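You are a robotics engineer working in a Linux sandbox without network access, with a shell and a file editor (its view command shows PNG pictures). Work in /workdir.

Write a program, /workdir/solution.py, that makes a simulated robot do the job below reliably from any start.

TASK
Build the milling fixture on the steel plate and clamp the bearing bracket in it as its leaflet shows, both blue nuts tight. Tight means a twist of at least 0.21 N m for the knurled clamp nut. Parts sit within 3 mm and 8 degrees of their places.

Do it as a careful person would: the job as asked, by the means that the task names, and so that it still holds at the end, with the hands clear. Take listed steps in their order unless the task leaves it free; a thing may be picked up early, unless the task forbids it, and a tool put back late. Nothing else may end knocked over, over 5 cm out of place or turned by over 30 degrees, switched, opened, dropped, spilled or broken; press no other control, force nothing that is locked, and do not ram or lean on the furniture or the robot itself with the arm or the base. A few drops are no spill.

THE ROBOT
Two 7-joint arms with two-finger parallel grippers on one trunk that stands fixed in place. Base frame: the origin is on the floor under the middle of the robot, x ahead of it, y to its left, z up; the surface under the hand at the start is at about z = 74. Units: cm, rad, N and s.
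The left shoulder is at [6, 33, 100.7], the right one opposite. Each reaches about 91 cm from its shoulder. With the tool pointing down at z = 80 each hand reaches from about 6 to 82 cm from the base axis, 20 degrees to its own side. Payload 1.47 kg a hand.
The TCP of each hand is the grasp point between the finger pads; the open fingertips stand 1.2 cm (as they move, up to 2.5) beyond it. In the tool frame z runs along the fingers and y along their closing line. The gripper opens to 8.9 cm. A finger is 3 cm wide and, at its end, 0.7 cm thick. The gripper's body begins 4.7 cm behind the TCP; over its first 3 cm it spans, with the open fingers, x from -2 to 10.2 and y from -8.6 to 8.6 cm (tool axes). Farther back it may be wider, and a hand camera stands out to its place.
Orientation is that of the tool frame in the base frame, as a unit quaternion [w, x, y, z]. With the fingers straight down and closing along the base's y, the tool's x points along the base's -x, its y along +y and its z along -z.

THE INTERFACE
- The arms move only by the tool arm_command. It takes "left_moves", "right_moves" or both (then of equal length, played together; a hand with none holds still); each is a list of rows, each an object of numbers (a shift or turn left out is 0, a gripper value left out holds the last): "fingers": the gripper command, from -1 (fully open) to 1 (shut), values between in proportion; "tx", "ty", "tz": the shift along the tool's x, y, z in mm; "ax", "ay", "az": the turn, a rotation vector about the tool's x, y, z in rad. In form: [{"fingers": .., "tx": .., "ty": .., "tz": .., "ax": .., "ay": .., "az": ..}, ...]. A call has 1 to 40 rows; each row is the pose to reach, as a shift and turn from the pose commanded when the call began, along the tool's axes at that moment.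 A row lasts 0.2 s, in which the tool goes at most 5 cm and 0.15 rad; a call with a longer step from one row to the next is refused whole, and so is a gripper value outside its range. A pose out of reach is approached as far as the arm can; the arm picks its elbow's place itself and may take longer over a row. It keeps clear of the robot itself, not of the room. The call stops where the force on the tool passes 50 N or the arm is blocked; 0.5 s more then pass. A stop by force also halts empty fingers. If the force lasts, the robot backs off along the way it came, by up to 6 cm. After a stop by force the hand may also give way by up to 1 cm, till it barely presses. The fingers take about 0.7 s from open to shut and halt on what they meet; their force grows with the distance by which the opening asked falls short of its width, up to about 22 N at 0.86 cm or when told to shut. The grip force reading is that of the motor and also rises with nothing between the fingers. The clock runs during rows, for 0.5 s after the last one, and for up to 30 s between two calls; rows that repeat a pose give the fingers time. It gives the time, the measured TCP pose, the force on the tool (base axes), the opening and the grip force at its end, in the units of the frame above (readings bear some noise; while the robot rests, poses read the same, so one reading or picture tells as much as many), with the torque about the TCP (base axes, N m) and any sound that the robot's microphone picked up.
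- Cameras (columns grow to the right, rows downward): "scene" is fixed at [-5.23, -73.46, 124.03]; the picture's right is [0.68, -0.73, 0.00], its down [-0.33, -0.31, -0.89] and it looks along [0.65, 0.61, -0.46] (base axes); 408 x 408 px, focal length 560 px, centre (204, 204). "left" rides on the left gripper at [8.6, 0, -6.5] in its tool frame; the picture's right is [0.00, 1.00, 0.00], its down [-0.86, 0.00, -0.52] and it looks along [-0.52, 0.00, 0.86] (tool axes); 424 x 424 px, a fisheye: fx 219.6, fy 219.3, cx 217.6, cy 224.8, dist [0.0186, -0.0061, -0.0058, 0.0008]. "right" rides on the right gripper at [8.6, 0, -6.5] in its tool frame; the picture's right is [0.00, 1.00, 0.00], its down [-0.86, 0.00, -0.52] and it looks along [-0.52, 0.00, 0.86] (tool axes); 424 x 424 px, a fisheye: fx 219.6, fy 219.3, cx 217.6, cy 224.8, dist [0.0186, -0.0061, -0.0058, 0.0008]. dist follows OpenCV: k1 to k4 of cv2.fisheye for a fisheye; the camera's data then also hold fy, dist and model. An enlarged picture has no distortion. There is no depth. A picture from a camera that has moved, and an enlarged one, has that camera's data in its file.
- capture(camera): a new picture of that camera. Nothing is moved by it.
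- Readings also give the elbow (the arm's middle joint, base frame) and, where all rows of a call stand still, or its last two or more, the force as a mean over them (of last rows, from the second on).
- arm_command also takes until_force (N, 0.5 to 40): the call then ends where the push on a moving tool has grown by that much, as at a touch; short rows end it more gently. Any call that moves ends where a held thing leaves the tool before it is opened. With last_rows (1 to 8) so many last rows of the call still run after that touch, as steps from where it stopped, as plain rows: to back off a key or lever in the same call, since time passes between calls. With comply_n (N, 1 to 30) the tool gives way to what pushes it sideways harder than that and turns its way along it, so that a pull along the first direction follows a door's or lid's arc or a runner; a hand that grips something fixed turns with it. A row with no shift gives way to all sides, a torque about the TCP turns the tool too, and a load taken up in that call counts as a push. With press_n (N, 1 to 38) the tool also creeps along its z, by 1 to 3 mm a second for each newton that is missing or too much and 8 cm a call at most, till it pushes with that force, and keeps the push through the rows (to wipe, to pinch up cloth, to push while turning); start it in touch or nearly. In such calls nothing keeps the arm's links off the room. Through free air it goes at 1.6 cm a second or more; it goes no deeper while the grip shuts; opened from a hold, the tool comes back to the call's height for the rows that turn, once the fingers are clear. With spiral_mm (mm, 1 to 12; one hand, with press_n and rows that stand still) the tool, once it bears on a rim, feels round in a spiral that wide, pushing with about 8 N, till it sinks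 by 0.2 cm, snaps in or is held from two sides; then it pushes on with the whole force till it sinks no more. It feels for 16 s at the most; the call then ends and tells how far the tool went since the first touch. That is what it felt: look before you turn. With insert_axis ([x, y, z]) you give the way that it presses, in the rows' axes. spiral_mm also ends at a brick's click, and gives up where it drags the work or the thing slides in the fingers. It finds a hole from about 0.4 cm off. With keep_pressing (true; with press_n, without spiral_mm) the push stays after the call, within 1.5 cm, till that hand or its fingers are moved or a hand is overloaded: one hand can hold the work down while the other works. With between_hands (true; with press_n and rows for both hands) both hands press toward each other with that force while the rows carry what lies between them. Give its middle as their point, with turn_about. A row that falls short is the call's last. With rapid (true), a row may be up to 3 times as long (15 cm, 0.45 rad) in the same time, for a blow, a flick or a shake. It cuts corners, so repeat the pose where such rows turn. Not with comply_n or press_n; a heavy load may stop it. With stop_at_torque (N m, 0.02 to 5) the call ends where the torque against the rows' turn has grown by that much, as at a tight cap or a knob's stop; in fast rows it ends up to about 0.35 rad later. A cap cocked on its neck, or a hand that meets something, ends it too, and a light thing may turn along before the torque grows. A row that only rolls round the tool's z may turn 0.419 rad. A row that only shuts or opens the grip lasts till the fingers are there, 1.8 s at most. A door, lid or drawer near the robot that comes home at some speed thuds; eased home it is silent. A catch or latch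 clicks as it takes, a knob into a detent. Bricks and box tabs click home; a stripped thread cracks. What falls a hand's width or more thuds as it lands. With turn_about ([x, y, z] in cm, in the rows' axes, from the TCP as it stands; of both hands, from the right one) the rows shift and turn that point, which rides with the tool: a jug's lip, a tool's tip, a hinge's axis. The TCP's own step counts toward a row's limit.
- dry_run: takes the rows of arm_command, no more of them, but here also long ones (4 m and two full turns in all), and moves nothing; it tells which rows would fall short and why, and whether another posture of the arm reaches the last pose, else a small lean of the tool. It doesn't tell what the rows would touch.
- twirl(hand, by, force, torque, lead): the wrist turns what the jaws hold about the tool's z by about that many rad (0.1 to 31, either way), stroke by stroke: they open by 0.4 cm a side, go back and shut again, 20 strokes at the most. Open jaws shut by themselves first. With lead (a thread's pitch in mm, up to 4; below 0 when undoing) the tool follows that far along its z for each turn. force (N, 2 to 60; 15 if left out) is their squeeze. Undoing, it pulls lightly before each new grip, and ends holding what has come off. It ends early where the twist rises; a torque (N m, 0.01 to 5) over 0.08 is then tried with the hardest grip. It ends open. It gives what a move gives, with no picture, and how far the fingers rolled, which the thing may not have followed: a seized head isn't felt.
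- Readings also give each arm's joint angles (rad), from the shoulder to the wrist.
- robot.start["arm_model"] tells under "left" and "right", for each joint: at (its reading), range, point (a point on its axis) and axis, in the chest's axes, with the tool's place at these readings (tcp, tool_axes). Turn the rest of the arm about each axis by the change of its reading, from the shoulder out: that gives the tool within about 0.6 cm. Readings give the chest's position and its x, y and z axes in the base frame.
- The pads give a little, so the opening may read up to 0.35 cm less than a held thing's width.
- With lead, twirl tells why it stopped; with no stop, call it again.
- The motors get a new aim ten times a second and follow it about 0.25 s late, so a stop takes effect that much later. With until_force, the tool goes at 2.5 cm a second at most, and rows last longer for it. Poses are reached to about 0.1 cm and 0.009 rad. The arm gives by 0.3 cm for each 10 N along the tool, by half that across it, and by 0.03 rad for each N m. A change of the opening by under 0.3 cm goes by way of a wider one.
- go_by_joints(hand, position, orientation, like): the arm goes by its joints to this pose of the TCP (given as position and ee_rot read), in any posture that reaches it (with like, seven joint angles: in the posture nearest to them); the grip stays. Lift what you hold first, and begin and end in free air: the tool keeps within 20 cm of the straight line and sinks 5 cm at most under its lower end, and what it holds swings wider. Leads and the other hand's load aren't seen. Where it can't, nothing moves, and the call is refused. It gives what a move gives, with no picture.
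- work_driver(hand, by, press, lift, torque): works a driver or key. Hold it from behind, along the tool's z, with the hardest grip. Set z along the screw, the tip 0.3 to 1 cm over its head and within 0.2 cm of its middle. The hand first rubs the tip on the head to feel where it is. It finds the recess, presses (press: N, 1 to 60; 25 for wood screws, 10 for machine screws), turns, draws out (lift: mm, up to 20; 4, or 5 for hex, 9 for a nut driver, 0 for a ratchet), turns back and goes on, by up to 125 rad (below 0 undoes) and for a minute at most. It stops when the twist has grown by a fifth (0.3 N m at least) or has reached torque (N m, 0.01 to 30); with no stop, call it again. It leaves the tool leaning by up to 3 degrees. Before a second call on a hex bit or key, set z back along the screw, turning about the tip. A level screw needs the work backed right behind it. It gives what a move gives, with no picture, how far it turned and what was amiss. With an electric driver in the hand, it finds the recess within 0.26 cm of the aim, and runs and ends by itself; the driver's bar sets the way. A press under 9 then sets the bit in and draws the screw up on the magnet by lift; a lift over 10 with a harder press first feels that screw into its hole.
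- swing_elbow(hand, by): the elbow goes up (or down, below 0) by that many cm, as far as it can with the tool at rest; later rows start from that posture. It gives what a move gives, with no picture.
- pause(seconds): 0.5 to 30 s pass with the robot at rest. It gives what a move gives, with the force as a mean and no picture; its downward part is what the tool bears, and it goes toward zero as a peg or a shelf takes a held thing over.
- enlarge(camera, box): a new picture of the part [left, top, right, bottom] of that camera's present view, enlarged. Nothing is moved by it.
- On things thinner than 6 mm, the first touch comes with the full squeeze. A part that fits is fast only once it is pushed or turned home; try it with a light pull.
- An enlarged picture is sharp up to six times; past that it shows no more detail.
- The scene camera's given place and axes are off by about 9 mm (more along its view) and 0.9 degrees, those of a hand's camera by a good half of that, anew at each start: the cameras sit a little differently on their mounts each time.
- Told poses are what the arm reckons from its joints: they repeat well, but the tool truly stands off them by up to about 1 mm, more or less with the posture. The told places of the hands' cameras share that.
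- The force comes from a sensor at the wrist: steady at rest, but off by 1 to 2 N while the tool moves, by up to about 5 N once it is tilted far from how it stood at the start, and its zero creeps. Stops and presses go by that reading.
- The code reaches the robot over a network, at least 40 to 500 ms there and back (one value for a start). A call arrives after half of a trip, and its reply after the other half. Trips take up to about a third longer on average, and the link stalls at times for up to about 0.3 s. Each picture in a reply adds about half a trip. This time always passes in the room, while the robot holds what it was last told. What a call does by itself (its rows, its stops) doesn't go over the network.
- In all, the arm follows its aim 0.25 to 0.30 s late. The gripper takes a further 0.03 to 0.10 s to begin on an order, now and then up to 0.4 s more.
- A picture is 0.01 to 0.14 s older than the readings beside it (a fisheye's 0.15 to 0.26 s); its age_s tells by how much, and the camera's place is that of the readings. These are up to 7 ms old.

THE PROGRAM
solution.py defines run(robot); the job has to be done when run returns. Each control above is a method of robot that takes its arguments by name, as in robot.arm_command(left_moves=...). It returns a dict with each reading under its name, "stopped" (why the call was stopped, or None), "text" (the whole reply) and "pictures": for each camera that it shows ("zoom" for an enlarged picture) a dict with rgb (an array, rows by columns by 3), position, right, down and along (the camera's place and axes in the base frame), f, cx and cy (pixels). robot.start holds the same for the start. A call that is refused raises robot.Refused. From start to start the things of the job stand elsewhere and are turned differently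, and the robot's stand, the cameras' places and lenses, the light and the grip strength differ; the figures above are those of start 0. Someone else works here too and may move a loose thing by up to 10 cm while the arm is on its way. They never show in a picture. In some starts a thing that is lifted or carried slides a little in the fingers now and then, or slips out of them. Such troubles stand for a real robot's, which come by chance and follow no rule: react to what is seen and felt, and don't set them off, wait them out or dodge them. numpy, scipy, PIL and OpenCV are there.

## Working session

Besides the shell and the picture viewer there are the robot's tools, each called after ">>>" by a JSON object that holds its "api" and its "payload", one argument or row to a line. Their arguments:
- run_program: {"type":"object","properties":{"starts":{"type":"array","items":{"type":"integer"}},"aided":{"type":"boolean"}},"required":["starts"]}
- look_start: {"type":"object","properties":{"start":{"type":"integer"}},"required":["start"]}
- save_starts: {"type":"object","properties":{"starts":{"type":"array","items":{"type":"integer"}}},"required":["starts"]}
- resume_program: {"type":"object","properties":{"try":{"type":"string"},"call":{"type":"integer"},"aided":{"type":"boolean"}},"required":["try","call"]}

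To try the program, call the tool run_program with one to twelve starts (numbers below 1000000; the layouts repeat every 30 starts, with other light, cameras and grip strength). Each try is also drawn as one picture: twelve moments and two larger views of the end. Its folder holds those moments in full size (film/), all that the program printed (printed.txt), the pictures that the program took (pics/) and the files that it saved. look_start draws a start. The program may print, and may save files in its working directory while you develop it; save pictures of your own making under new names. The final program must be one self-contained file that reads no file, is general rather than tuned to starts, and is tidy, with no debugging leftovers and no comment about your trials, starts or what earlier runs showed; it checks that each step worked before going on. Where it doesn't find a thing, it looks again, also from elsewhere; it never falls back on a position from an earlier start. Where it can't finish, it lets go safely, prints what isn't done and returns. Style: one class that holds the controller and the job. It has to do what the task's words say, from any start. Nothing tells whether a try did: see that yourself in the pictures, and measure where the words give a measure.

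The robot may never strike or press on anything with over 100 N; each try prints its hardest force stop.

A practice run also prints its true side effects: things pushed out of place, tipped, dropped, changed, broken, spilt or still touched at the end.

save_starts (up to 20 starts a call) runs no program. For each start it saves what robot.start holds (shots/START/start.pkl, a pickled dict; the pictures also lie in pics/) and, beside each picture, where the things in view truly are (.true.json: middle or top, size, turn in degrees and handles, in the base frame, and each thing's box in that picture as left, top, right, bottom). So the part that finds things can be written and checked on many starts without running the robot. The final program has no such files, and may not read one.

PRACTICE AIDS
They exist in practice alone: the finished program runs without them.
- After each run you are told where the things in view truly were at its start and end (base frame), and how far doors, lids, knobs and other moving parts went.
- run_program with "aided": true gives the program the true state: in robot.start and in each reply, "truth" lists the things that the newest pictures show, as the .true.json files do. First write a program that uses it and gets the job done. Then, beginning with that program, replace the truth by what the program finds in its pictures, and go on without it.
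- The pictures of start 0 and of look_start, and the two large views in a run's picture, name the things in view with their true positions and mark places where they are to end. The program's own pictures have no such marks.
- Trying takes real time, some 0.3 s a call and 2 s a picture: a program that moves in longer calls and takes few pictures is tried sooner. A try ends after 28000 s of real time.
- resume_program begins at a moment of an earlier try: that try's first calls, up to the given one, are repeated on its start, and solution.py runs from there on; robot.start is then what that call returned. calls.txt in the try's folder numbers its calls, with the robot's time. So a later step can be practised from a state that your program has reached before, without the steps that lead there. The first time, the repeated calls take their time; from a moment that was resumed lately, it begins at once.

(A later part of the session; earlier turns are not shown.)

```bash
cd /workdir && md5sum solution.py && wc -l dev/src/*.py && cat dev/build.sh && cat dev/after.sh
```

```text
b10643198e943f03e3bbe6175ae05bf7  solution.py
  334 dev/src/a_geometry.py
  389 dev/src/b_vision.py
  905 dev/src/c_robot.py
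   24 dev/src/x_drop.py
    8 dev/src/x_prep.py
  111 dev/src/z_debug.py
 1771 total
#!/bin/bash
# build.sh clean | build.sh debug [tail.py|-] [state.z]
cd /workdir/dev/src
if [ "$1" = clean ]; then cat a_*.py b_*.py c_*.py > /workdir/solution.py; else
  cat a_*.py b_*.py c_*.py z_debug.py > /workdir/solution.py
  if [ -n "$2" ] && [ "$2" != - ]; then cat $2 >> /workdir/solution.py; fi
  if [ -n "$3" ]; then echo "_STATE = '$(base64 -w0 /workdir/$3)'" >> /workdir/solution.py; fi
fi
python3 -c "import ast;ast.parse(open('/workdir/solution.py').read())" && wc -l /workdir/solution.py
#!/bin/bash
# after.sh RUN START N [K]: N compact log lines after the K-th last DROP
f=/workdir/runs/$1_start$2/log.txt; n=$(grep -n DROP $f | tail -${4:-1} | head -1 | cut -d: -f1)
tail -n +$n $f | grep -E 'DROP|TRUE|shows#.* (identify|reach_for|last_look)|plan |!!|drag|set_down |way_out|lift' | sed -E 's/^\[ *[0-9]+ c[0-9]+\] +//; s/ cpu[0-9.]+//; s/ +/ /g; s/.*RAISED/!!/; s/plan [a-z]+ \[[^]]*\] T0/plan/' | cut -c1-150 | head -$3
```

```bash
cd /workdir && cp -r dev/src dev/src_v7a && cat dev/src/a_geometry.py
```

```text
"""Builds the milling fixture on the steel plate and clamps the bearing bracket in it.

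The hand cameras are calibrated on the plate, and every part is found by fitting a model of its edges to pictures.
Grasps are chosen against a height map of the bench; a part that cannot go straight to its place is set down and
taken again. Lengths are in cm. A pose is a 4 x 4 matrix; a course is a tool pose as (x, y, z, heading, pitch, roll).
The plate's frame has its origin in the middle of the plate's top, x to the right and y away from the robot.
"""
from contextlib import suppress
from itertools import product
from types import SimpleNamespace as Record

import cv2
import numpy as np
from scipy.spatial.transform import Rotation

cv2.setNumThreads(1)


# ---------------------------------------------------------------- geometry

UP = np.array([0.0, 0.0, 1.0])
TOOL_DOWN = np.diag([1.0, -1.0, -1.0])


def turn(x=0.0, y=0.0, z=0.0):
    return cv2.Rodrigues(np.array([x, y, z], float))[0]


def frame(origin=(0, 0, 0), axes=np.eye(3)):
    pose = np.eye(4)
    pose[:3, :3], pose[:3, 3] = axes, origin
    return pose


def apply(pose, points):
    return np.asarray(points, float) @ pose[:3, :3].T + pose[:3, 3]


def invert(pose):
    return frame(-pose[:3, 3] @ pose[:3, :3], pose[:3, :3].T)


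def nudge(step):
    return frame(step[:3], turn(*step[3:]))


def raised(pose, height):
    return frame(height * UP) @ pose


def apart(a, b):
    return np.linalg.norm(a[:3, 3] - b[:3, 3])


def slant(pose):
    return np.arccos(np.clip(pose[2, 2], -1, 1))


def tool_pose(course):
    return frame(course[:3], turn(z=course[3]) @ turn(y=-course[4]) @ turn(x=course[5]) @ TOOL_DOWN)


def course_of(tool, near_heading):
    heading, pitch, roll = Rotation.from_matrix(tool[:3, :3] @ TOOL_DOWN).as_euler("ZYX")
    heading += 2 * np.pi * round((near_heading - heading) / (2 * np.pi))
    return np.r_[tool[:3, 3], heading, -pitch, roll]


def subdivide(courses, shift, angle):
    """The courses after the first, with enough between them that no step is longer than shift or angle."""
    steps = []
    for a, b in zip(courses, courses[1:]):
        heading, pitch, roll = np.abs(b - a)[3:]
        count = np.ceil(max(np.linalg.norm((b - a)[:3]) / shift, np.hypot(heading + roll, pitch) / angle, 1))
        steps += list(np.linspace(a, b, int(count) + 1)[1:])
    return steps


def lattice(*axes):
    return np.array(list(product(*axes)), float)


def spaced(low, high, spacing):
    return np.linspace(low, high, int(np.ceil((high - low) / spacing - 1e-6)) + 1)


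def box_skin(xs, ys, zs, spacing):
    points = lattice(*(spaced(*sorted(limits), spacing) for limits in (xs, ys, zs)))
    return points[((points == points.min(0)) | (points == points.max(0))).any(1)]


def leanings(degrees, count):
    """Axes tilted by each of the angles, toward up to count sides."""
    return [turn(z=side) @ turn(y=tilt) for tilt in np.radians(degrees)
            for side in np.linspace(0, 2 * np.pi, max(1, round(count * np.sin(tilt))), endpoint=False)]


# ---------------------------------------------------------------- shapes
# A shape has edges (points with their tangents), convex pieces and a test for what lies inside it.
# A turned shape also has flanks: its profile, from which the outline for any eye is worked out.

def ring(centre, radius, spacing):
    angle = np.linspace(0, 2 * np.pi, max(8, int(2 * np.pi * radius / spacing)), endpoint=False)
    cos, sin, zero = np.cos(angle), np.sin(angle), np.zeros_like(angle)
    return np.c_[centre + radius * np.c_[cos, sin, zero], -sin, cos, zero]


def line(start, end, spacing):
    way = np.subtract(end, start)
    length = np.linalg.norm(way)
    count = max(1, round(length / spacing))
    share = (np.arange(count)[:, None] + 0.5) / count
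    return np.c_[start + share * way, np.tile(way / length, (count, 1))]


def turned(profile, bore=0.0, spacing=0.12):
    """A shape from (radius, height) pairs listed upward."""
    radii, heights = np.array(profile, float).T
    rings = [ring((0, 0, z), r, spacing) for r, z in profile]
    bores = [ring((0, 0, z), bore, spacing) for z in heights[[0, -1]] if bore]
    flanks = [line((r0, 0, z0), (r1, 0, z1), spacing)
              for (r0, z0), (r1, z1) in zip(profile, profile[1:]) if z1 - z0 > 0.2]

    def inside(points):
        radius = np.hypot(points[..., 0], points[..., 1])
        return (radius >= bore) & (radius < np.interp(points[..., 2], heights, radii, 0, 0))

    return Record(edges=np.vstack(rings + bores), flanks=np.vstack(flanks), inside=inside,
                  pieces=[np.vstack(pair)[:, :3] for pair in zip(rings, rings[1:])])


def blocks(prisms, holes, spacing=0.2):
    """A shape from prisms (anticlockwise x, z corners; half width) and rims of holes (x, y, z, radius)."""
    edges = [ring(hole[:3], hole[3], 0.6 * spacing) for hole in holes]
    walls = []
    for corners, half in prisms:
        planes = [(0, 1, 0, half), (0, -1, 0, half)]
        for (x0, z0), (x1, z1) in zip(corners, corners[1:] + corners[:1]):
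            edges += [line((x0, y, z0), (x1, y, z1), spacing) for y in (-half, half)]
            edges.append(line((x0, -half, z0), (x0, half, z0), spacing))
            planes.append((z0 - z1, 0, x1 - x0, x0 * z1 - x1 * z0))
        walls.append(np.array(planes))

    def inside(points):
        flat = points.reshape(-1, 3).T
        return np.any([(planes[:, :3] @ flat > -planes[:, 3:]).all(0) for planes in walls], 0).reshape(points.shape[:-1])

    return Record(edges=np.vstack(edges), flanks=None, inside=inside,
                  pieces=[np.array([(x, y, z) for x, z in corners for y in (-half, half)]) for corners, half in prisms])


def pillars(places, radius, *heights):
    return [np.vstack([ring((x, y, z), radius, 0.1)[:, :3] for z in heights]) for x, y in places]


def rectangle(half, bottom, top):
    return [(-half, bottom), (half, bottom), (half, top), (-half, top)]


def edges_facing(shape, eye):
    """The edges and outlines of a shape that show from an eye in the shape's own frame."""
    edges = shape.edges
    if shape.flanks is not None:
        r, z, dr, dz = shape.flanks[:, [0, 2, 3, 5]].T
        cos = (r + (eye[2] - z) * dr / dz) / max(np.hypot(*eye[:2]), 1e-6)
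        r, z, dr, dz, cos = (a[np.abs(cos) < 1] for a in (r + 0.003, z, dr, dz, cos))
        for side in (-1, 1):
            angle = np.arctan2(eye[1], eye[0]) + side * np.arccos(cos)
            x, y = np.cos(angle), np.sin(angle)
            edges = np.vstack([edges, np.c_[r * x, r * y, z, dr * x, dr * y, dz]])
    rays = eye - edges[:, :3]
    rays /= np.linalg.norm(rays, axis=1, keepdims=True)
    steps = 0.05 + 4.5 * np.linspace(0, 1, 16) ** 2
    return edges[~shape.inside(edges[:, None, :3] + rays[:, None] * steps[:, None]).any(1)]


# ---------------------------------------------------------------- the robot

SHOULDERS = {"right": np.array([6, -33, 100.7]), "left": np.array([6, 33, 100.7])}
PARKED = {"right": np.array([45, -56, 100, -0.53, 0, 0]), "left": np.array([45, 56, 100, 0.53, 0, 0])}
ELBOW_UP = [-0.53, 0.1, 0, 1.9, 0, 1.3, 0]
FULL_OPENING, FINGER_PLAY = 8.88, 1.05
WRIST_LENGTH, WRIST_OFFSET, ARM_LENGTH = 24.7, 7.6, 64.4
CAMERA = frame((8.6, 0, -6.5), turn(y=-0.545) @ turn(z=np.pi / 2))


def fingertip(width):
    """How far the fingertips stand beyond the TCP at this opening."""
    return np.sqrt(5.5 ** 2 - (width / 2 - 0.9) ** 2) - 3.0


def finger_boxes(width):
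    tip, face = fingertip(width), width / 2
    return [box for side in (-1, 1) for box in (
        ((-1.5, 1.5), (side * face, side * (face + 0.7)), (tip - 4.0, tip)),
        ((-0.8, 0.8), (side * (face + 0.7), side * (face + 1.25)), (tip - 4.5, tip - 0.9)))]


def hand_points(width):
    """Points on the fingers, and sparser ones on the rest of the hand, in the tool's frame."""
    tip = fingertip(width)
    fingers = np.vstack([box_skin(*box, 0.55) for box in finger_boxes(width)])
    fingers[(np.abs(fingers[:, 0]) == 1.5) & (fingers[:, 2] == tip)] *= [0.92, 1, 1 - 0.12 / tip]
    span = min(8.6, 5.2 + width / 2)
    body = np.vstack([box_skin((-1.3, 1.3), (-span, span), (tip - 7.1, tip - 4.5), 1.35),
                      box_skin((-3.3, 3.3), (-4.9, 4.9), (-12, -4.7), 2.5),
                      box_skin((-5.6, -2.5), (-1.8, 1.8), (-13, -7.3), 1.9),
                      box_skin((4.5, 9.6), (-2, 2), (-8, -5.6), 2.1),
                      lattice([11.4], (-2, 0, 2), (-8.6, -10.5)),
                      lattice((-4, 0, 4), (-4, 0, 4), (-16, -22, -28))])
    return fingers, body


def arm_strain(hand, tools, swing_limit=2.6, slack=0.0):
    """A cost for each tool pose that grows toward the limits of the arm, and is infinite beyond them."""
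    pointing = tools[:, :3, 2]
    wrist = tools[:, :3, 3] - WRIST_LENGTH * pointing - SHOULDERS[hand]
    along = (wrist * pointing).sum(1)
    across = np.linalg.norm(wrist - along[:, None] * pointing, axis=1)
    stretch = np.hypot(across - WRIST_OFFSET, along)
    swing = np.arccos(np.clip((wrist * tools[:, :3, 0]).sum(1) / across, -1, 1))
    tilt = np.arccos(np.clip(-pointing[:, 2], -1, 1))
    possible = (stretch < ARM_LENGTH + slack) & (wrist[:, 0] > 12) & (across > 15) & (swing <= swing_limit) & (tilt < 1.2 + slack)
    return np.where(possible, 1.2 * tilt ** 2 + 0.05 * swing ** 3 + 0.8 * np.exp(stretch - ARM_LENGTH), np.inf)


# ---------------------------------------------------------------- the kit

PLATE_TOP = 76.8
TABLE, BOARD, RACK = -2.8, -2.0, -0.4
TABLE_FRONT, TABLE_SIDE = -24.1, 44
STUDS, STUD_TOP, NUT_HEIGHT = [(-7.4, 0), (7.4, 0)], 5.1, 5.02
PAD_HOLES = [(-4, 1.7), (-4, -1.7), (4, 0)]
PIN_HOLES = [(1.2, 1.8), (-1.2, -1.8)]
POST_HOLES = [(-10.6, 0), (10.6, 0)]
PLATE_HOLES = PAD_HOLES + PIN_HOLES + POST_HOLES + list(product((-10.6, -4, 4, 10.6), (-5, 5)))
WASHER_PEGS = [(18, -7), (23.5, -7)]
PLATE = blocks([(rectangle(12.75, BOARD, 0), 6.76)], [(x, y, 0, 0.555) for x, y in PLATE_HOLES], 0.35)
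PLATE.edges = PLATE.edges[PLATE.edges[:, 2] > -1e-6]
BOARD_BLOCK = lattice((-33.8, 33.8), (-19.8, 9.8), (TABLE, BOARD))
RACK_BLOCK = lattice((-31.5, -17.5), (-11.5, 4.5), (BOARD, RACK))
RACK_HOLES = list(product((-29.4, -24.4, -19.4), (2.4, -3.6, -9.6)))
LABEL_BLOCK = lattice((-5.2, 5.2), (-7, -5.3), (BOARD, 0))
LETTERING = lattice((-6.6, 6.6), (-19.4, -17.4), [BOARD])
NEXT_BENCH = lattice((-66, -47), (-25, 45), (TABLE, 3))
PEGS = pillars(WASHER_PEGS, 0.7, BOARD, -1.2)
UPRIGHTS = PEGS + pillars(STUDS, 0.4, 0, STUD_TOP) + pillars(STUDS, 0.75, 0, 0.7)
HOLES = pillars(PLATE_HOLES, 0.7, 0) + pillars(RACK_HOLES, 0.7, RACK)
ACROSS, ALONG, END_TO_END = (0, 0, 0), (0, 0, np.pi / 2), (np.pi / 2, 0, 0)


def list_grasps(shape, faces):
    """Tool poses in a part's frame that hold it by one of its pairs of faces (width, facing, x range, z range)."""
    grasps = []
    for width, facing, xs, zs in faces:
        contact = lattice(spaced(*xs, 0.1), [0], spaced(*zs, 0.1))
        middle = contact.mean(0)
        share = 0.1 if shape.flanks is not None else 0.006
        hand = np.vstack(hand_points(width + 0.2))
        pitches = [0] if facing == END_TO_END else np.radians(np.arange(-180, 180, 10))
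        for pitch, aside, depth in product(pitches, (0, -0.6, 0.6, -1.1, 1.1), (0.15, 0.35, 0.55, 0.8, 1.1)):
            axes = turn(y=-pitch) @ TOOL_DOWN
            tool = frame(middle - axes @ [aside, 0, fingertip(width) - depth], axes)
            x, _, z = apply(invert(tool), contact).T
            cover = np.clip(np.minimum(1.5 - np.abs(x), fingertip(width) - z) / 0.5, 0, 1).sum() * share
            tool = frame(axes=turn(*facing)) @ tool
            if cover > 0.4 * min(zs[1] - zs[0], 1.2) and not shape.inside(apply(tool, hand)).any():
                grasps.append((tool, width, 0.6 / min(cover, 1.4) + 0.35 * abs(aside) + (width > 7)))
    return Record(**dict(zip(("tools", "widths", "costs"), map(np.array, zip(*grasps)))))


def spins(count):
    return np.array([frame(axes=turn(z=2 * np.pi * i / count)) for i in range(count)])


def kind_of_part(name, shape, colour, area, faces, places, entry, turns, alike=None, gap=0.0, stroke=0.0):
    """area: what it covers from above; places: (x, y, z, heading) on the plate; entry: how far above its place it
    first meets its mate; turns: the attitudes in which it may be found; alike: the turns of it that serve as well,
    unless it is round; gap: how far above its place it is let go; stroke: how far the hand has to turn it there."""
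    points = np.vstack(shape.pieces)
    return Record(name=name, shape=shape, colour=colour, area=area, grasps=list_grasps(shape, faces), entry=entry,
                  places=[frame(place[:3], turn(z=place[3])) for place in places], turns=turns, gap=gap, stroke=stroke,
                  round=alike is None, alike=spins(24) if alike is None else np.array(alike), points=points,
                  skin=shape.edges[::len(shape.edges) // 90, :3], radius=np.linalg.norm(points, axis=1).max())


def make_kit():
    """The kinds of part, in the order of the leaflet."""
    def peg(length, profile):
        return turned([(r, z - length / 2) for r, z in [(0.35, 0), (0.5, 0.15), (0.5, 1.2)] + profile])

    def at(holes, height):
        return [(x, y, height, 0) for x, y in holes]

    def round_faces(length, *belts):
        return [(width, ACROSS, (0, 0), zs) for width, zs in belts] + [(length, END_TO_END, (0, 0), (-0.25, 0.25))]

    def rolled(headings, rolls):
        leans = [turn(x=roll) for roll in (0, 0.35, -0.35, np.pi, *rolls)] + [turn(y=0.3), turn(y=-0.3)]
        return [turn(z=heading) @ lean for heading in np.radians(headings) for lean in leans]

    tumbled = leanings((0, 75, 90, 105, 180), 24)
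    pad = peg(2.6, [(0.9, 1.2), (0.9, 2.5), (0.8, 2.6)])
    pin = peg(4.3, [(0.75, 1.2), (0.75, 2.4), (0.49, 2.4), (0.49, 3.82), (0.28, 4.3)])
    post = peg(4.3, [(1.0, 1.2), (1.0, 3.52), (0.4, 3.52), (0.4, 3.98), (0.27, 4.3)])
    bracket = blocks([(rectangle(5.2, -1.7, -0.78), 2.8), (rectangle(2.79, -0.78, 1.7), 0.96)],
                     [(x, y, -0.78, 0.56) for x, y in PIN_HOLES] + [(x, 0, 1.7, 0.48) for x in (-1.6, 0, 1.6)])
    strap = blocks([([(-3.95, -0.6), (3.95, -0.6), (3.95, -0.1), (2.28, 0.6), (-3.95, 0.6)], 1.2)],
                   lattice((-2.88, 0.35), [0], (-0.6, 0.6), [0.49]))
    washer = turned([(1.08, -0.3), (1.08, 0.3)], 0.49, 0.08)
    nut = turned([(1.0, -0.9), (1.0, -0.41), (1.44, -0.28), (1.44, 0.76), (1.36, 0.9)], 0.41)
    quarter = np.pi / 2
    return [
        kind_of_part("rest pad", pad, "gold", 2.5, round_faces(2.6, (1.8, (-0.1, 1.2)), (1.0, (-1.15, -0.15))),
                     at(PAD_HOLES, 0.1), 1.2, tumbled),
        kind_of_part("locating pin", pin, "steel", 1.0,
                     round_faces(4.3, (1.5, (-0.95, 0.25)), (1.0, (0.3, 1.6)), (1.0, (-2.0, -1.0))),
                     at(PIN_HOLES, 0.95), 1.2, tumbled),
        kind_of_part("heel post", post, "red", 3.0, round_faces(4.3, (2.0, (-0.95, 1.35)), (1.0, (-2.0, -1.0))),
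                     at(POST_HOLES, 0.95), 1.2, tumbled),
        kind_of_part("bearing bracket", bracket, "steel", 50,
                     [(1.92, ACROSS, (-2.7, 2.7), (-0.3, 1.7)), (5.58, ALONG, (-0.9, 0.9), (-0.3, 1.7))],
                     [(0, 0, 3.1, 0)], 1.7, rolled(range(0, 180, 6), (2.2, -2.2)), alike=spins(2)),
        kind_of_part("clamping strap", strap, "black", 17,
                     [(width, (0, 0, heading + back), xs, (-0.6, 0.6)) for back in (0, np.pi)
                      for width, heading, xs in ((2.4, 0, (-2.0, 2.0)), (7.9, quarter, (-1.2, 1.2)))],
                     [(-7.75, 0, 2.92, 0), (7.75, 0, 2.92, np.pi)], 2.8, rolled(range(0, 360, 8), (quarter, -quarter)),
                     alike=[frame(axes=turn(x=roll)) for roll in (0, 0.06, -0.06, 0.12, -0.12)]),
        kind_of_part("thick washer", washer, "steel", 3.0, [(2.15, ACROSS, (0, 0), (-0.3, 0.3))], at(STUDS, 3.82), 1.6,
                     leanings((0, 25, 55, 90), 16), gap=0.5),
        kind_of_part("clamp nut", nut, "blue", 5.0, round_faces(1.8, (2.9, (-0.3, 0.8))), at(STUDS, NUT_HEIGHT), 1.0,
                     leanings((0, 28, 60, 90, 120, 180), 16), stroke=1.55)]
```

```bash
cd /workdir && cat dev/src/b_vision.py
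```

```text
# ---------------------------------------------------------------- pictures

CHANCE, COLOUR_WEIGHT = 0.2, 0.3


def red_patches(rgb):
    """For each pixel, how deep it lies in a reddish patch, and how deep the middle of that patch lies."""
    red, green, blue = np.moveaxis(rgb + 4, -1, 0)
    mask = np.uint8((red > 1.25 * green) & (blue > 0.78 * green))
    count, patch = cv2.connectedComponents(mask)
    depth = np.minimum(cv2.distanceTransform(mask, cv2.DIST_L2, 3), 999)
    deepest = np.zeros(count, np.float32)
    np.maximum.at(deepest, patch[::3, ::3], depth[::3, ::3])
    return np.dstack([depth, deepest[patch]])


def on_rag(patches, scale):
    """Whether these samples of the red patches are of the rag, which is wider than any part and may hide one."""
    return (patches[..., 0] > 0.08 * scale) & (patches[..., 1] > 1.4 * scale)


def make_view(picture, tool, width, mount, white):
    """A picture with its camera's pose and its field of edge directions, scaled by the picture's own noise."""
    rgb = picture["rgb"]
    smooth = cv2.GaussianBlur(rgb.astype(np.float32), (0, 0), 1.1)
    gx, gy = (cv2.Sobel(smooth, -1, *order, scale=1 / 8) for order in ((1, 0), (0, 1)))
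    xx, yy, xy = ((a * b).sum(2) for a, b in ((gx, gx), (gy, gy), (gx, gy)))
    noise = np.float32(np.percentile((xx + yy)[::3, ::3], 35) + 0.03)
    u, _, vt = np.linalg.svd(np.array([picture["right"], picture["down"], picture["along"]]).T)
    told = frame(picture["position"], u @ vt)
    balanced = smooth / np.float32(white)
    return Record(rgb=balanced, grain=np.dstack([xx - yy, 2 * xy]) / noise, patches=red_patches(balanced), told=told,
                  pose=told @ mount, f=picture["f"], centre=np.array([picture["cx"], picture["cy"]]) - 0.5,
                  tool=tool, width=width)


def to_pixels(view, points, camera=None):
    camera = view.pose if camera is None else camera
    local = (points - camera[:3, 3]) @ camera[:3, :3]
    return view.centre + view.f * local[..., :2] / np.maximum(local[..., 2:], 0.1)


def sample(image, pixels):
    return cv2.remap(image, pixels.astype(np.float32), None, cv2.INTER_LINEAR)


def overhead(view, middle, radius, size=480):
    """The view as if its camera looked straight down, cut to what lies within radius of a point."""
    pose = frame(view.pose[:3, 3], TOOL_DOWN)
    x, y, depth = apply(invert(pose), middle)
    f = size * depth / (2 * radius)
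    centre = size / 2 - f * np.array([x, y]) / depth
    rays = np.dstack([*((np.mgrid[:size, :size][::-1] - centre[:, None, None] + 0.5) / f), np.ones((size, size))])
    pixels = to_pixels(view, apply(pose, 50 * rays)).astype(np.float32)
    picture = dict(rgb=cv2.remap(view.rgb, pixels, None, cv2.INTER_LINEAR, borderMode=cv2.BORDER_REFLECT), f=f, cx=centre[0],
                   cy=centre[1], position=pose[:3, 3], right=pose[:3, 0], down=pose[:3, 1], along=pose[:3, 2])
    return make_view(picture, view.tool, view.width, np.eye(4), np.ones(3))


def colour_mask(view, colour):
    red, green, blue = np.moveaxis(view.rgb + 4, -1, 0)
    redness, blueness = np.log(red / green), np.log(blue / green)
    neutral = (redness > -0.13) & (redness < 0.13) & (blueness > -0.2) & (blueness < 0.22)
    dark = (green < 0.68 * np.median(green)) & (blueness > 0.01)
    yellow = blueness < np.interp(green, (200, 250), (-0.42, -0.12))
    return {"gold": yellow & (redness < 0.5), "red": redness > 0.5, "blue": blueness > 0.25,
            "black": neutral & dark, "steel": neutral & ~dark, "grey": neutral, "glare": neutral & (green > 225)}[colour]


def silhouette(view, pieces, grow=0):
    mask = np.zeros(view.rgb.shape[:2], np.uint8)
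    for piece in pieces:
        cv2.fillConvexPoly(mask, cv2.convexHull(np.clip(to_pixels(view, piece), -9999, 9999).astype(np.int32)), 1)
    return cv2.dilate(mask, np.ones((2 * grow + 1,) * 2, np.uint8)) > 0


def behind_fingers(view, points):
    local = apply(invert(view.tool), np.vstack([points, view.pose[:3, 3]]))
    starts, rays = local[:-1, None], local[-1] - local[:-1, None] + 1e-9
    boxes = np.sort(finger_boxes(view.width + 0.1)) + [[-0.15, 0.15], [0, 0], [-3, 0.15]]
    crossings = np.sort((boxes - starts[..., None]) / rays[..., None])
    return (np.maximum(crossings[..., 0].max(2), 0) < np.minimum(crossings[..., 1].min(2), 1)).any(1)


def outline(view, shape, pose):
    """The visible edge points of a shape, with their pixels and their normals in the picture."""
    edges = edges_facing(shape, apply(invert(pose), view.pose[:3, 3]))
    points = apply(pose, edges[:, :3])
    pixels = to_pixels(view, points)
    along = to_pixels(view, apply(pose, edges[:, :3] + 0.01 * edges[:, 3:])) - pixels
    length = np.linalg.norm(along, axis=1) + 1e-9
    keep = (pixels > 4).all(1) & (pixels < np.array(view.rgb.shape[1::-1]) - 5).all(1)
    keep &= (length > 0.3 * np.median(length)) & ~behind_fingers(view, points)
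    return edges[keep, :3], pixels[keep], along[keep, ::-1] * [-1, 1] / length[keep, None]


def match(view, shape, pose, reach):
    """For each edge point of the shape, the likeliest edge of the picture within reach of it."""
    points, pixels, normals = outline(view, shape, pose)
    scale = view.f / apart(pose, view.pose)
    offset = weight = hidden = np.zeros(0, bool)
    if len(points):
        hidden = on_rag(sample(view.patches, pixels[None])[0], scale)
        span = max(2.5, reach * scale)
        steps = np.arange(-int(span) - 1, int(span) + 2)
        grain = sample(view.grain, pixels[:, None] + steps[:, None] * normals[:, None])
        nx, ny = normals.T[..., None]
        edge = np.sqrt(np.maximum(grain[..., 0] * (nx * nx - ny * ny) + grain[..., 1] * 2 * nx * ny, 0))
        low, mid, high = edge[:, :-2], edge[:, 1:-1], edge[:, 2:]
        clear = mid ** 2 / (mid ** 2 + 16) * ((mid > low) & (mid >= high))
        best = np.argmax(clear * mid ** 0.25 * np.exp(-(steps[1:-1] / span) ** 2), 1)
        low, mid, high, weight = (a[np.arange(len(best)), best] for a in (low, mid, high, clear))
        offset = steps[best + 1] + np.clip(0.5 * (high - low) / np.maximum(2 * mid - low - high, 1e-6), -0.5, 0.5)
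    return Record(view=view, points=points, found=pixels + offset[:, None] * normals, normals=normals,
                  weight=weight * ~hidden, offset=offset, scale=scale, hidden=hidden)


def misfit(matched, pose, camera=None):
    pixels = to_pixels(matched.view, apply(pose, matched.points), camera)
    return ((pixels - matched.found) * matched.normals).sum(1) / matched.scale


def solve(residuals, start, weight, tolerance, spread):
    """One step of robust least squares, for unknowns that are expected within spread of zero."""
    errors = residuals(start)
    slope = np.array([(residuals(start + step) - errors) / 1e-4 for step in 1e-4 * np.eye(len(start))]).T
    prior = np.diag(1 / np.square(spread))
    step = np.zeros(len(start))
    for _ in range(3):
        trust = weight / (1 + ((errors + slope @ step) / tolerance) ** 2) ** 2 / (2 * tolerance) ** 2
        step = -np.linalg.solve(slope.T @ (trust[:, None] * slope) + prior, slope.T @ (trust * errors) + prior @ start)
    return start + step


def fit(views, shape, pose, spread, reaches=(0.25, 0.2, 0.12, 0.08, 0.05), axes=np.eye(3)):
    """The nearby pose that suits one or two views best. spread: the likely shifts along and turns about the axes.
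    Two views may disagree by a small shift, as the arm knows its own place only so well."""
    pivot = frame(pose[:3, 3], axes)
    local = invert(pivot) @ pose
    sides = np.arange(len(views)) - (len(views) - 1) / 2

    def poses(values):
        return [frame(side * values[6:]) @ pivot @ nudge(values[:6]) @ local for side in sides]

    step = np.zeros(9)
    for reach in reaches:
        found = [match(view, shape, seen, reach) for view, seen in zip(views, poses(step))]
        step = solve(lambda values: np.concatenate(list(map(misfit, found, poses(values)))), step,
                     np.concatenate([m.weight for m in found]), max(reach / 2, 1.2 / found[0].scale), [*spread, 0.03, 0.03, 0.03])
    return pivot @ nudge(step[:6]) @ local


def support(views, shape, pose):
    """For each edge point in each view, from 0 to 1, how well the picture bears it out."""
    found = [match(view, shape, pose if len(views) == 1 else fit([view], shape, pose, [0.05] * 3 + [1e-4] * 3, (0.12, 0.07)), 0.05)
             for view in views]
    return np.concatenate([m.weight * np.exp(-0.5 * (m.offset / max(1.2, 0.03 * m.scale)) ** 2) + CHANCE * m.hidden
                           for m in found] + [[0]])


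def painted(view, colour):
    """Where the view shows what may be a part of this colour."""
    shades = {"gold": ("gold", "glare"), "steel": ("grey",), "black": ("grey",)}.get(colour, (colour,))
    return np.any([colour_mask(view, shade) for shade in shades], 0)


def centre_surround(pieces, size, rim):
    """A kernel for the mean within pieces given in pixels, less the mean over a rim round them."""
    inside = np.zeros(size, np.uint8)
    for piece in pieces:
        cv2.fillConvexPoly(inside, cv2.convexHull(np.rint(piece).astype(np.int32)), 1)
    around = cv2.dilate(inside, np.ones((2 * rim + 1,) * 2, np.uint8)) - inside
    return np.float32(inside / max(inside.sum(), 1) - around / max(around.sum(), 1))


def contrast(views, kind, pose):
    """How much more of a part's colour shows within its silhouette than round it."""
    kernels = [centre_surround([to_pixels(view, apply(pose, piece)) for piece in kind.shape.pieces], view.rgb.shape[:2],
                               round(0.35 * view.f / apart(pose, view.pose))) for view in views]
    return np.mean([kernel[painted(view, kind.colour)].sum() for view, kernel in zip(views, kernels)])


def likely_poses(views, shape, middle, turns, shifts, count, detail, weigh=None, colour=None):
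    """The best shift from the middle for each of the turns, best first, by correlating edge directions, and the colour
    if it is given. detail: pixels to a cm; weigh: gives for a turn how plausible each of the shifts is."""
    tables = []
    for view in views:
        shrink = min(1.0, detail * np.linalg.norm(middle - view.pose[:3, 3]) / view.f)
        field = view.grain / (np.linalg.norm(view.grain, axis=2, keepdims=True) + 16)
        if colour:
            field = np.dstack([field, np.float32(painted(view, colour))])
        field = cv2.resize(cv2.GaussianBlur(field, (0, 0), 0.9 / shrink), None, fx=shrink, fy=shrink,
                           interpolation=cv2.INTER_AREA)
        cells = np.rint((to_pixels(view, middle + shifts) + 0.5) * shrink - 0.5).astype(int)
        tables.append((view, shrink, cv2.split(field), *np.clip(cells, 0, np.array(field.shape[1::-1]) - 1).T))
    ranked = []
    for axes in turns:
        score = np.zeros(len(shifts))
        for view, shrink, fields, columns, rows in tables:
            _, pixels, normals = outline(view, shape, frame(middle, axes))
            cells = np.rint((pixels - to_pixels(view, middle)) * shrink).astype(int)
            rim = round(0.35 * detail) if colour else 0
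            half = np.abs(cells).max(initial=1) + rim
            stamp = np.zeros((3, 2 * half + 1, 2 * half + 1), np.float32)
            stamp[:2, cells[:, 1] + half, cells[:, 0] + half] = normals[:, 0] ** 2 - normals[:, 1] ** 2, 2 * normals.prod(1)
            size = np.square(stamp).sum() + 1
            if colour:
                pieces = [(to_pixels(view, middle + piece @ axes.T) - to_pixels(view, middle)) * shrink for piece in shape.pieces]
                stamp[2] = COLOUR_WEIGHT * size * centre_surround([piece + half for piece in pieces], stamp.shape[1:], rim)
            agreement = sum(cv2.filter2D(field, -1, layer, borderType=cv2.BORDER_CONSTANT)
                            for field, layer in zip(fields, stamp))
            score += agreement[rows, columns] / np.sqrt(size)
        score *= weigh(axes) if weigh else 1
        ranked.append((score.max(), frame(middle + shifts[score.argmax()], axes)))
    return [pose for _, pose in sorted(ranked, key=lambda entry: -entry[0])[:count]]


def best_supported(views, shape, poses):
    return max(poses, key=lambda pose: (support(views, shape, pose) - CHANCE).sum())


def locate(view, shape, pose, spread, axes=np.eye(3), turns=((0, 0, 0),)):
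    """Like fit, for one view, but first tries all shifts within three spreads and all the turns about the axes."""
    shifts = lattice(*(spaced(-3 * side, 3 * side, 0.035) for side in spread[:2]), [0]) @ axes.T
    attitudes = [turn(*(axes @ angles)) @ pose[:3, :3] for angles in turns]
    guesses = likely_poses([view], shape, pose[:3, 3], attitudes, shifts, 3, detail=28)
    poses = [fit([view], shape, guess, spread, (0.1, 0.07, 0.05), axes) for guess in guesses]
    return best_supported([view], shape, poses + [fit([view], shape, pose, spread, axes=axes)])


def clarity(views, kind, pose):
    """From 0 to about 1, how well edges and colour show a part of this kind here; 0 where the colour is wrong."""
    pieces = [apply(pose, piece) for piece in kind.shape.pieces]
    coloured = [painted(view, kind.colour)[silhouette(view, pieces)] for view in views]
    if np.concatenate(coloured + [[0]]).mean() < 0.12:
        return 0.0
    return support(views, kind.shape, pose).mean() + COLOUR_WEIGHT * np.clip(contrast(views, kind, pose) - 0.25, 0, 0.4)


def plate_in(view, plate, window, headings=(0,)):
    """The plate's pose by one view of a camera that is not yet calibrated, and how well the view supports it."""
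    shifts = lattice(*[spaced(-window, window, 0.2)] * 2, [0])
    turns = [turn(z=heading) @ plate[:3, :3] for heading in headings]
    guesses = [likely_poses([view], PLATE, plate[:3, 3] + rise * UP, turns, shifts, 1, detail=5)[0]
               for rise in spaced(-1.6, 1.6, 0.8)]
    poses = [fit([view], PLATE, guess, [2, 2, 2, 0.03, 0.03, 0.1], (0.8, 0.6, 0.5, 0.3, 0.15, 0.08, 0.05)) for guess in guesses]
    pose = best_supported([view], PLATE, poses)
    return pose, support([view], PLATE, pose).mean()


def calibrate(views, plate):
    """From views of the plate by one hand: the plate's pose, and how that hand's camera truly sits."""
    seen = [(view, *plate_in(view, plate, 3.0)) for view in views]
    found = [match(view, PLATE, pose, 0.05) for view, pose, shown in seen if shown > 0.6]
    if len(found) < 3:
        raise RuntimeError("the plate did not show well enough")

    def poses(values):
        return plate @ frame(values[6:9], turn(z=values[9])), nudge(values[:6])

    def residuals(values):
        pose, mount = poses(values)
        return np.concatenate([misfit(m, pose, m.view.told @ mount) for m in found])

    weight = np.concatenate([m.weight * (np.abs(m.offset) < 1.5) for m in found])
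    values = np.zeros(10)
    for tolerance in (3, 0.5, 0.2, 0.2):
        values = solve(residuals, values, 10 * weight * tolerance ** 2, tolerance, [0.5] * 3 + [0.012] * 3 + [2, 2, 0.02, 0.1])
    return poses(values)


# ---------------------------------------------------------------- maps of the bench, in the plate's frame

CELL, MAP_CORNER, MAP_SHAPE = 0.15, np.array([-60.0, -39.0]), (500, 800)
BARE_TABLE = np.full(MAP_SHAPE, TABLE, np.float32)
MARGINS = [(0.15, 0.1), (0.45, 0.2), (0.75, 0.4), (1.5, 1.0)]
TALLEST_LOOSE = 2.4


def disc(radius):
    size = 2 * round(radius) + 1
    return cv2.getStructuringElement(cv2.MORPH_ELLIPSE, (size, size))


def map_points(height, stride):
    rows, columns = np.mgrid[:MAP_SHAPE[0]:stride, :MAP_SHAPE[1]:stride]
    return np.dstack([MAP_CORNER[0] + CELL * columns, MAP_CORNER[1] + CELL * rows, np.full(rows.shape, height)])


def map_cells(points):
    cells = np.clip(np.rint((points[..., :2] - MAP_CORNER) / CELL).astype(int), 0, np.array(MAP_SHAPE[::-1]) - 1)
    return cells[..., 1], cells[..., 0]


def with_pieces(heights, pieces):
    heights = heights.copy()
    for piece in pieces:
        mask = np.zeros(MAP_SHAPE, np.uint8)
        cv2.fillConvexPoly(mask, cv2.convexHull(np.int32(map_cells(piece)[::-1]).T.copy()), 1)
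        heights[(mask > 0) & (heights < piece[:, 2].max())] = piece[:, 2].max()
    return heights


def with_margins(heights):
    """The map grown sideways and upward by each of the margins. The last one also clears parts not yet seen."""
    layers = np.array([cv2.dilate(heights, disc(side / CELL)) + above for side, above in MARGINS])
    layers[-1] = np.maximum(layers[-1], TALLEST_LOOSE + 0.6)
    return layers


def collides(layers, tools, points, levels):
    """For each tool pose in the plate's frame, whether any of its points is under the map of that point's level."""
    hits = [np.zeros(0, bool)]
    for first in range(0, len(tools), 400):
        some = tools[first:first + 400]
        moved = points @ some[:, :3, :3].transpose(0, 2, 1) + some[:, None, :3, 3]
        hits.append((moved[..., 2] < layers[(levels, *map_cells(moved))]).any(1))
    return np.concatenate(hits)


def hidden_share(heights, points, eyes):
    """For each eye, the share of the points that the heights hide from it."""
    rays = points[:, None] + (eyes[:, None, None] - points[:, None]) * spaced(0.02, 0.6, 0.02)[:, None]
    return (rays[..., 2] < heights[map_cells(rays)]).any(2).mean(1)


def backdrop(views, plate):
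    """The heights of the leaflet and the rag behind the board, rising from where the views show their front edges."""
    points = map_points(TABLE, 1)
    heights = BARE_TABLE
    pixels = [to_pixels(view, apply(plate, points)) for view in views]
    unseen = ~np.any([sample(np.ones(view.rgb.shape[:2], np.uint8), at) for view, at in zip(views, pixels)], 0)
    for colour, gap, slope, tallest in (("grey", 2.5, 2.4, 27), ("red", 0, 1.5, 3.2)):
        seen = np.any([sample(np.uint8(colour_mask(view, colour)), at) for view, at in zip(views, pixels)], 0)
        seen = np.uint8((seen | unseen) & (points[..., 1] > 11) & (np.abs(points[..., 0]) < TABLE_SIDE - 4))
        seen = cv2.morphologyEx(cv2.morphologyEx(seen, cv2.MORPH_CLOSE, disc(2)), cv2.MORPH_OPEN, disc(1.6 / CELL)) & ~unseen
        depth = CELL * np.cumsum(cv2.morphologyEx(np.maximum.accumulate(seen), cv2.MORPH_CLOSE, disc(gap / CELL)), 0)
        heights = np.maximum(heights, TABLE + np.minimum(slope * depth, tallest))
    return heights.astype(np.float32)


def telltale(view, plate, kind, known, thorough):
    """For each pixel, how much it looks like a part of this kind that is none of the known pieces.
    Steel on the plate or the rack shows only by its contrast, which a thorough search heeds."""
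    def covered(pieces, grow=3):
        return silhouette(view, [apply(plate, piece) for piece in pieces], grow)

    mask = np.float32(colour_mask(view, kind.colour))
    pale = [PLATE.pieces[0], RACK_BLOCK]
    if kind.colour == "gold":
        mask += 0.45 * colour_mask(view, "glare") * ~covered(pale)
    if kind.colour == "steel":
        grey = view.rgb[..., 1] + 4
        stark = np.abs(np.log(grey / cv2.medianBlur(np.uint8(grey.clip(0, 255)), 45))) > 0.3
        tops = cv2.erode(np.uint8(covered([block[block[:, 2] > BOARD] for block in pale], 0)), disc(4))
        mask = np.where(covered(pale), np.float32(0.8 * thorough) * stark * tops * ~covered(HOLES + UPRIGHTS), mask)
        mask[covered([LETTERING], 0)] *= 0.3
    fingers = [apply(view.tool, lattice(*box)) for box in finger_boxes(view.width)]
    return mask * ~(silhouette(view, known, 3) | silhouette(view, fingers, 20) | covered([LABEL_BLOCK]))


def sightings(views, plate, kind, known, open_ground, thorough):
    """Places in the plate's frame, likeliest first, where the views show a patch of this kind's colour and size."""
    stride = 2
    points = map_points(-0.6, stride)
    inner, outer = (disc((kind.radius + extra) / CELL / stride).astype(np.float32) for extra in (0, 1.2))
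    score, density = np.zeros((2, *points.shape[:2]), np.float32)
    for view in views:
        mask = telltale(view, plate, kind, known, thorough)
        pixels = to_pixels(view, apply(plate, points))
        eye = apply(invert(plate), view.pose[:3, 3])
        below = eye + (points - eye) * (TABLE - eye[2]) / (points[..., 2:] - eye[2])
        on_table = (below[..., 1] > TABLE_FRONT) & (np.abs(below[..., 0]) < TABLE_SIDE) & open_ground[::stride, ::stride]
        seen = sample(cv2.blur(mask, (3, 3)), pixels) * on_table * (CELL * stride) ** 2 / kind.area
        within, around = (cv2.filter2D(seen, -1, kernel, borderType=cv2.BORDER_CONSTANT) for kernel in (inner, outer))
        central = 1 - 0.3 * np.minimum(np.linalg.norm(pixels / mask.shape[::-1] - 0.5, axis=2), 1)
        alone = np.minimum(within, 1) * within / (2 * around - within + 0.01) * central
        better = alone > score
        score[better] = alone[better]
        density[better] = cv2.GaussianBlur(seen, (0, 0), 0.5 * kind.radius / CELL / stride)[better]
    found = []
    while score.max() > 0.2 and len(found) < 12:
        distance = np.linalg.norm(points - points.reshape(-1, 3)[score.argmax()], axis=2)
        weight = (density * score)[distance < 0.8 * kind.radius] ** 4
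        found.append(np.average(points[distance < 0.8 * kind.radius], 0, weight + 1e-30))
        score[distance < kind.radius + 0.8] = 0
    return found
```

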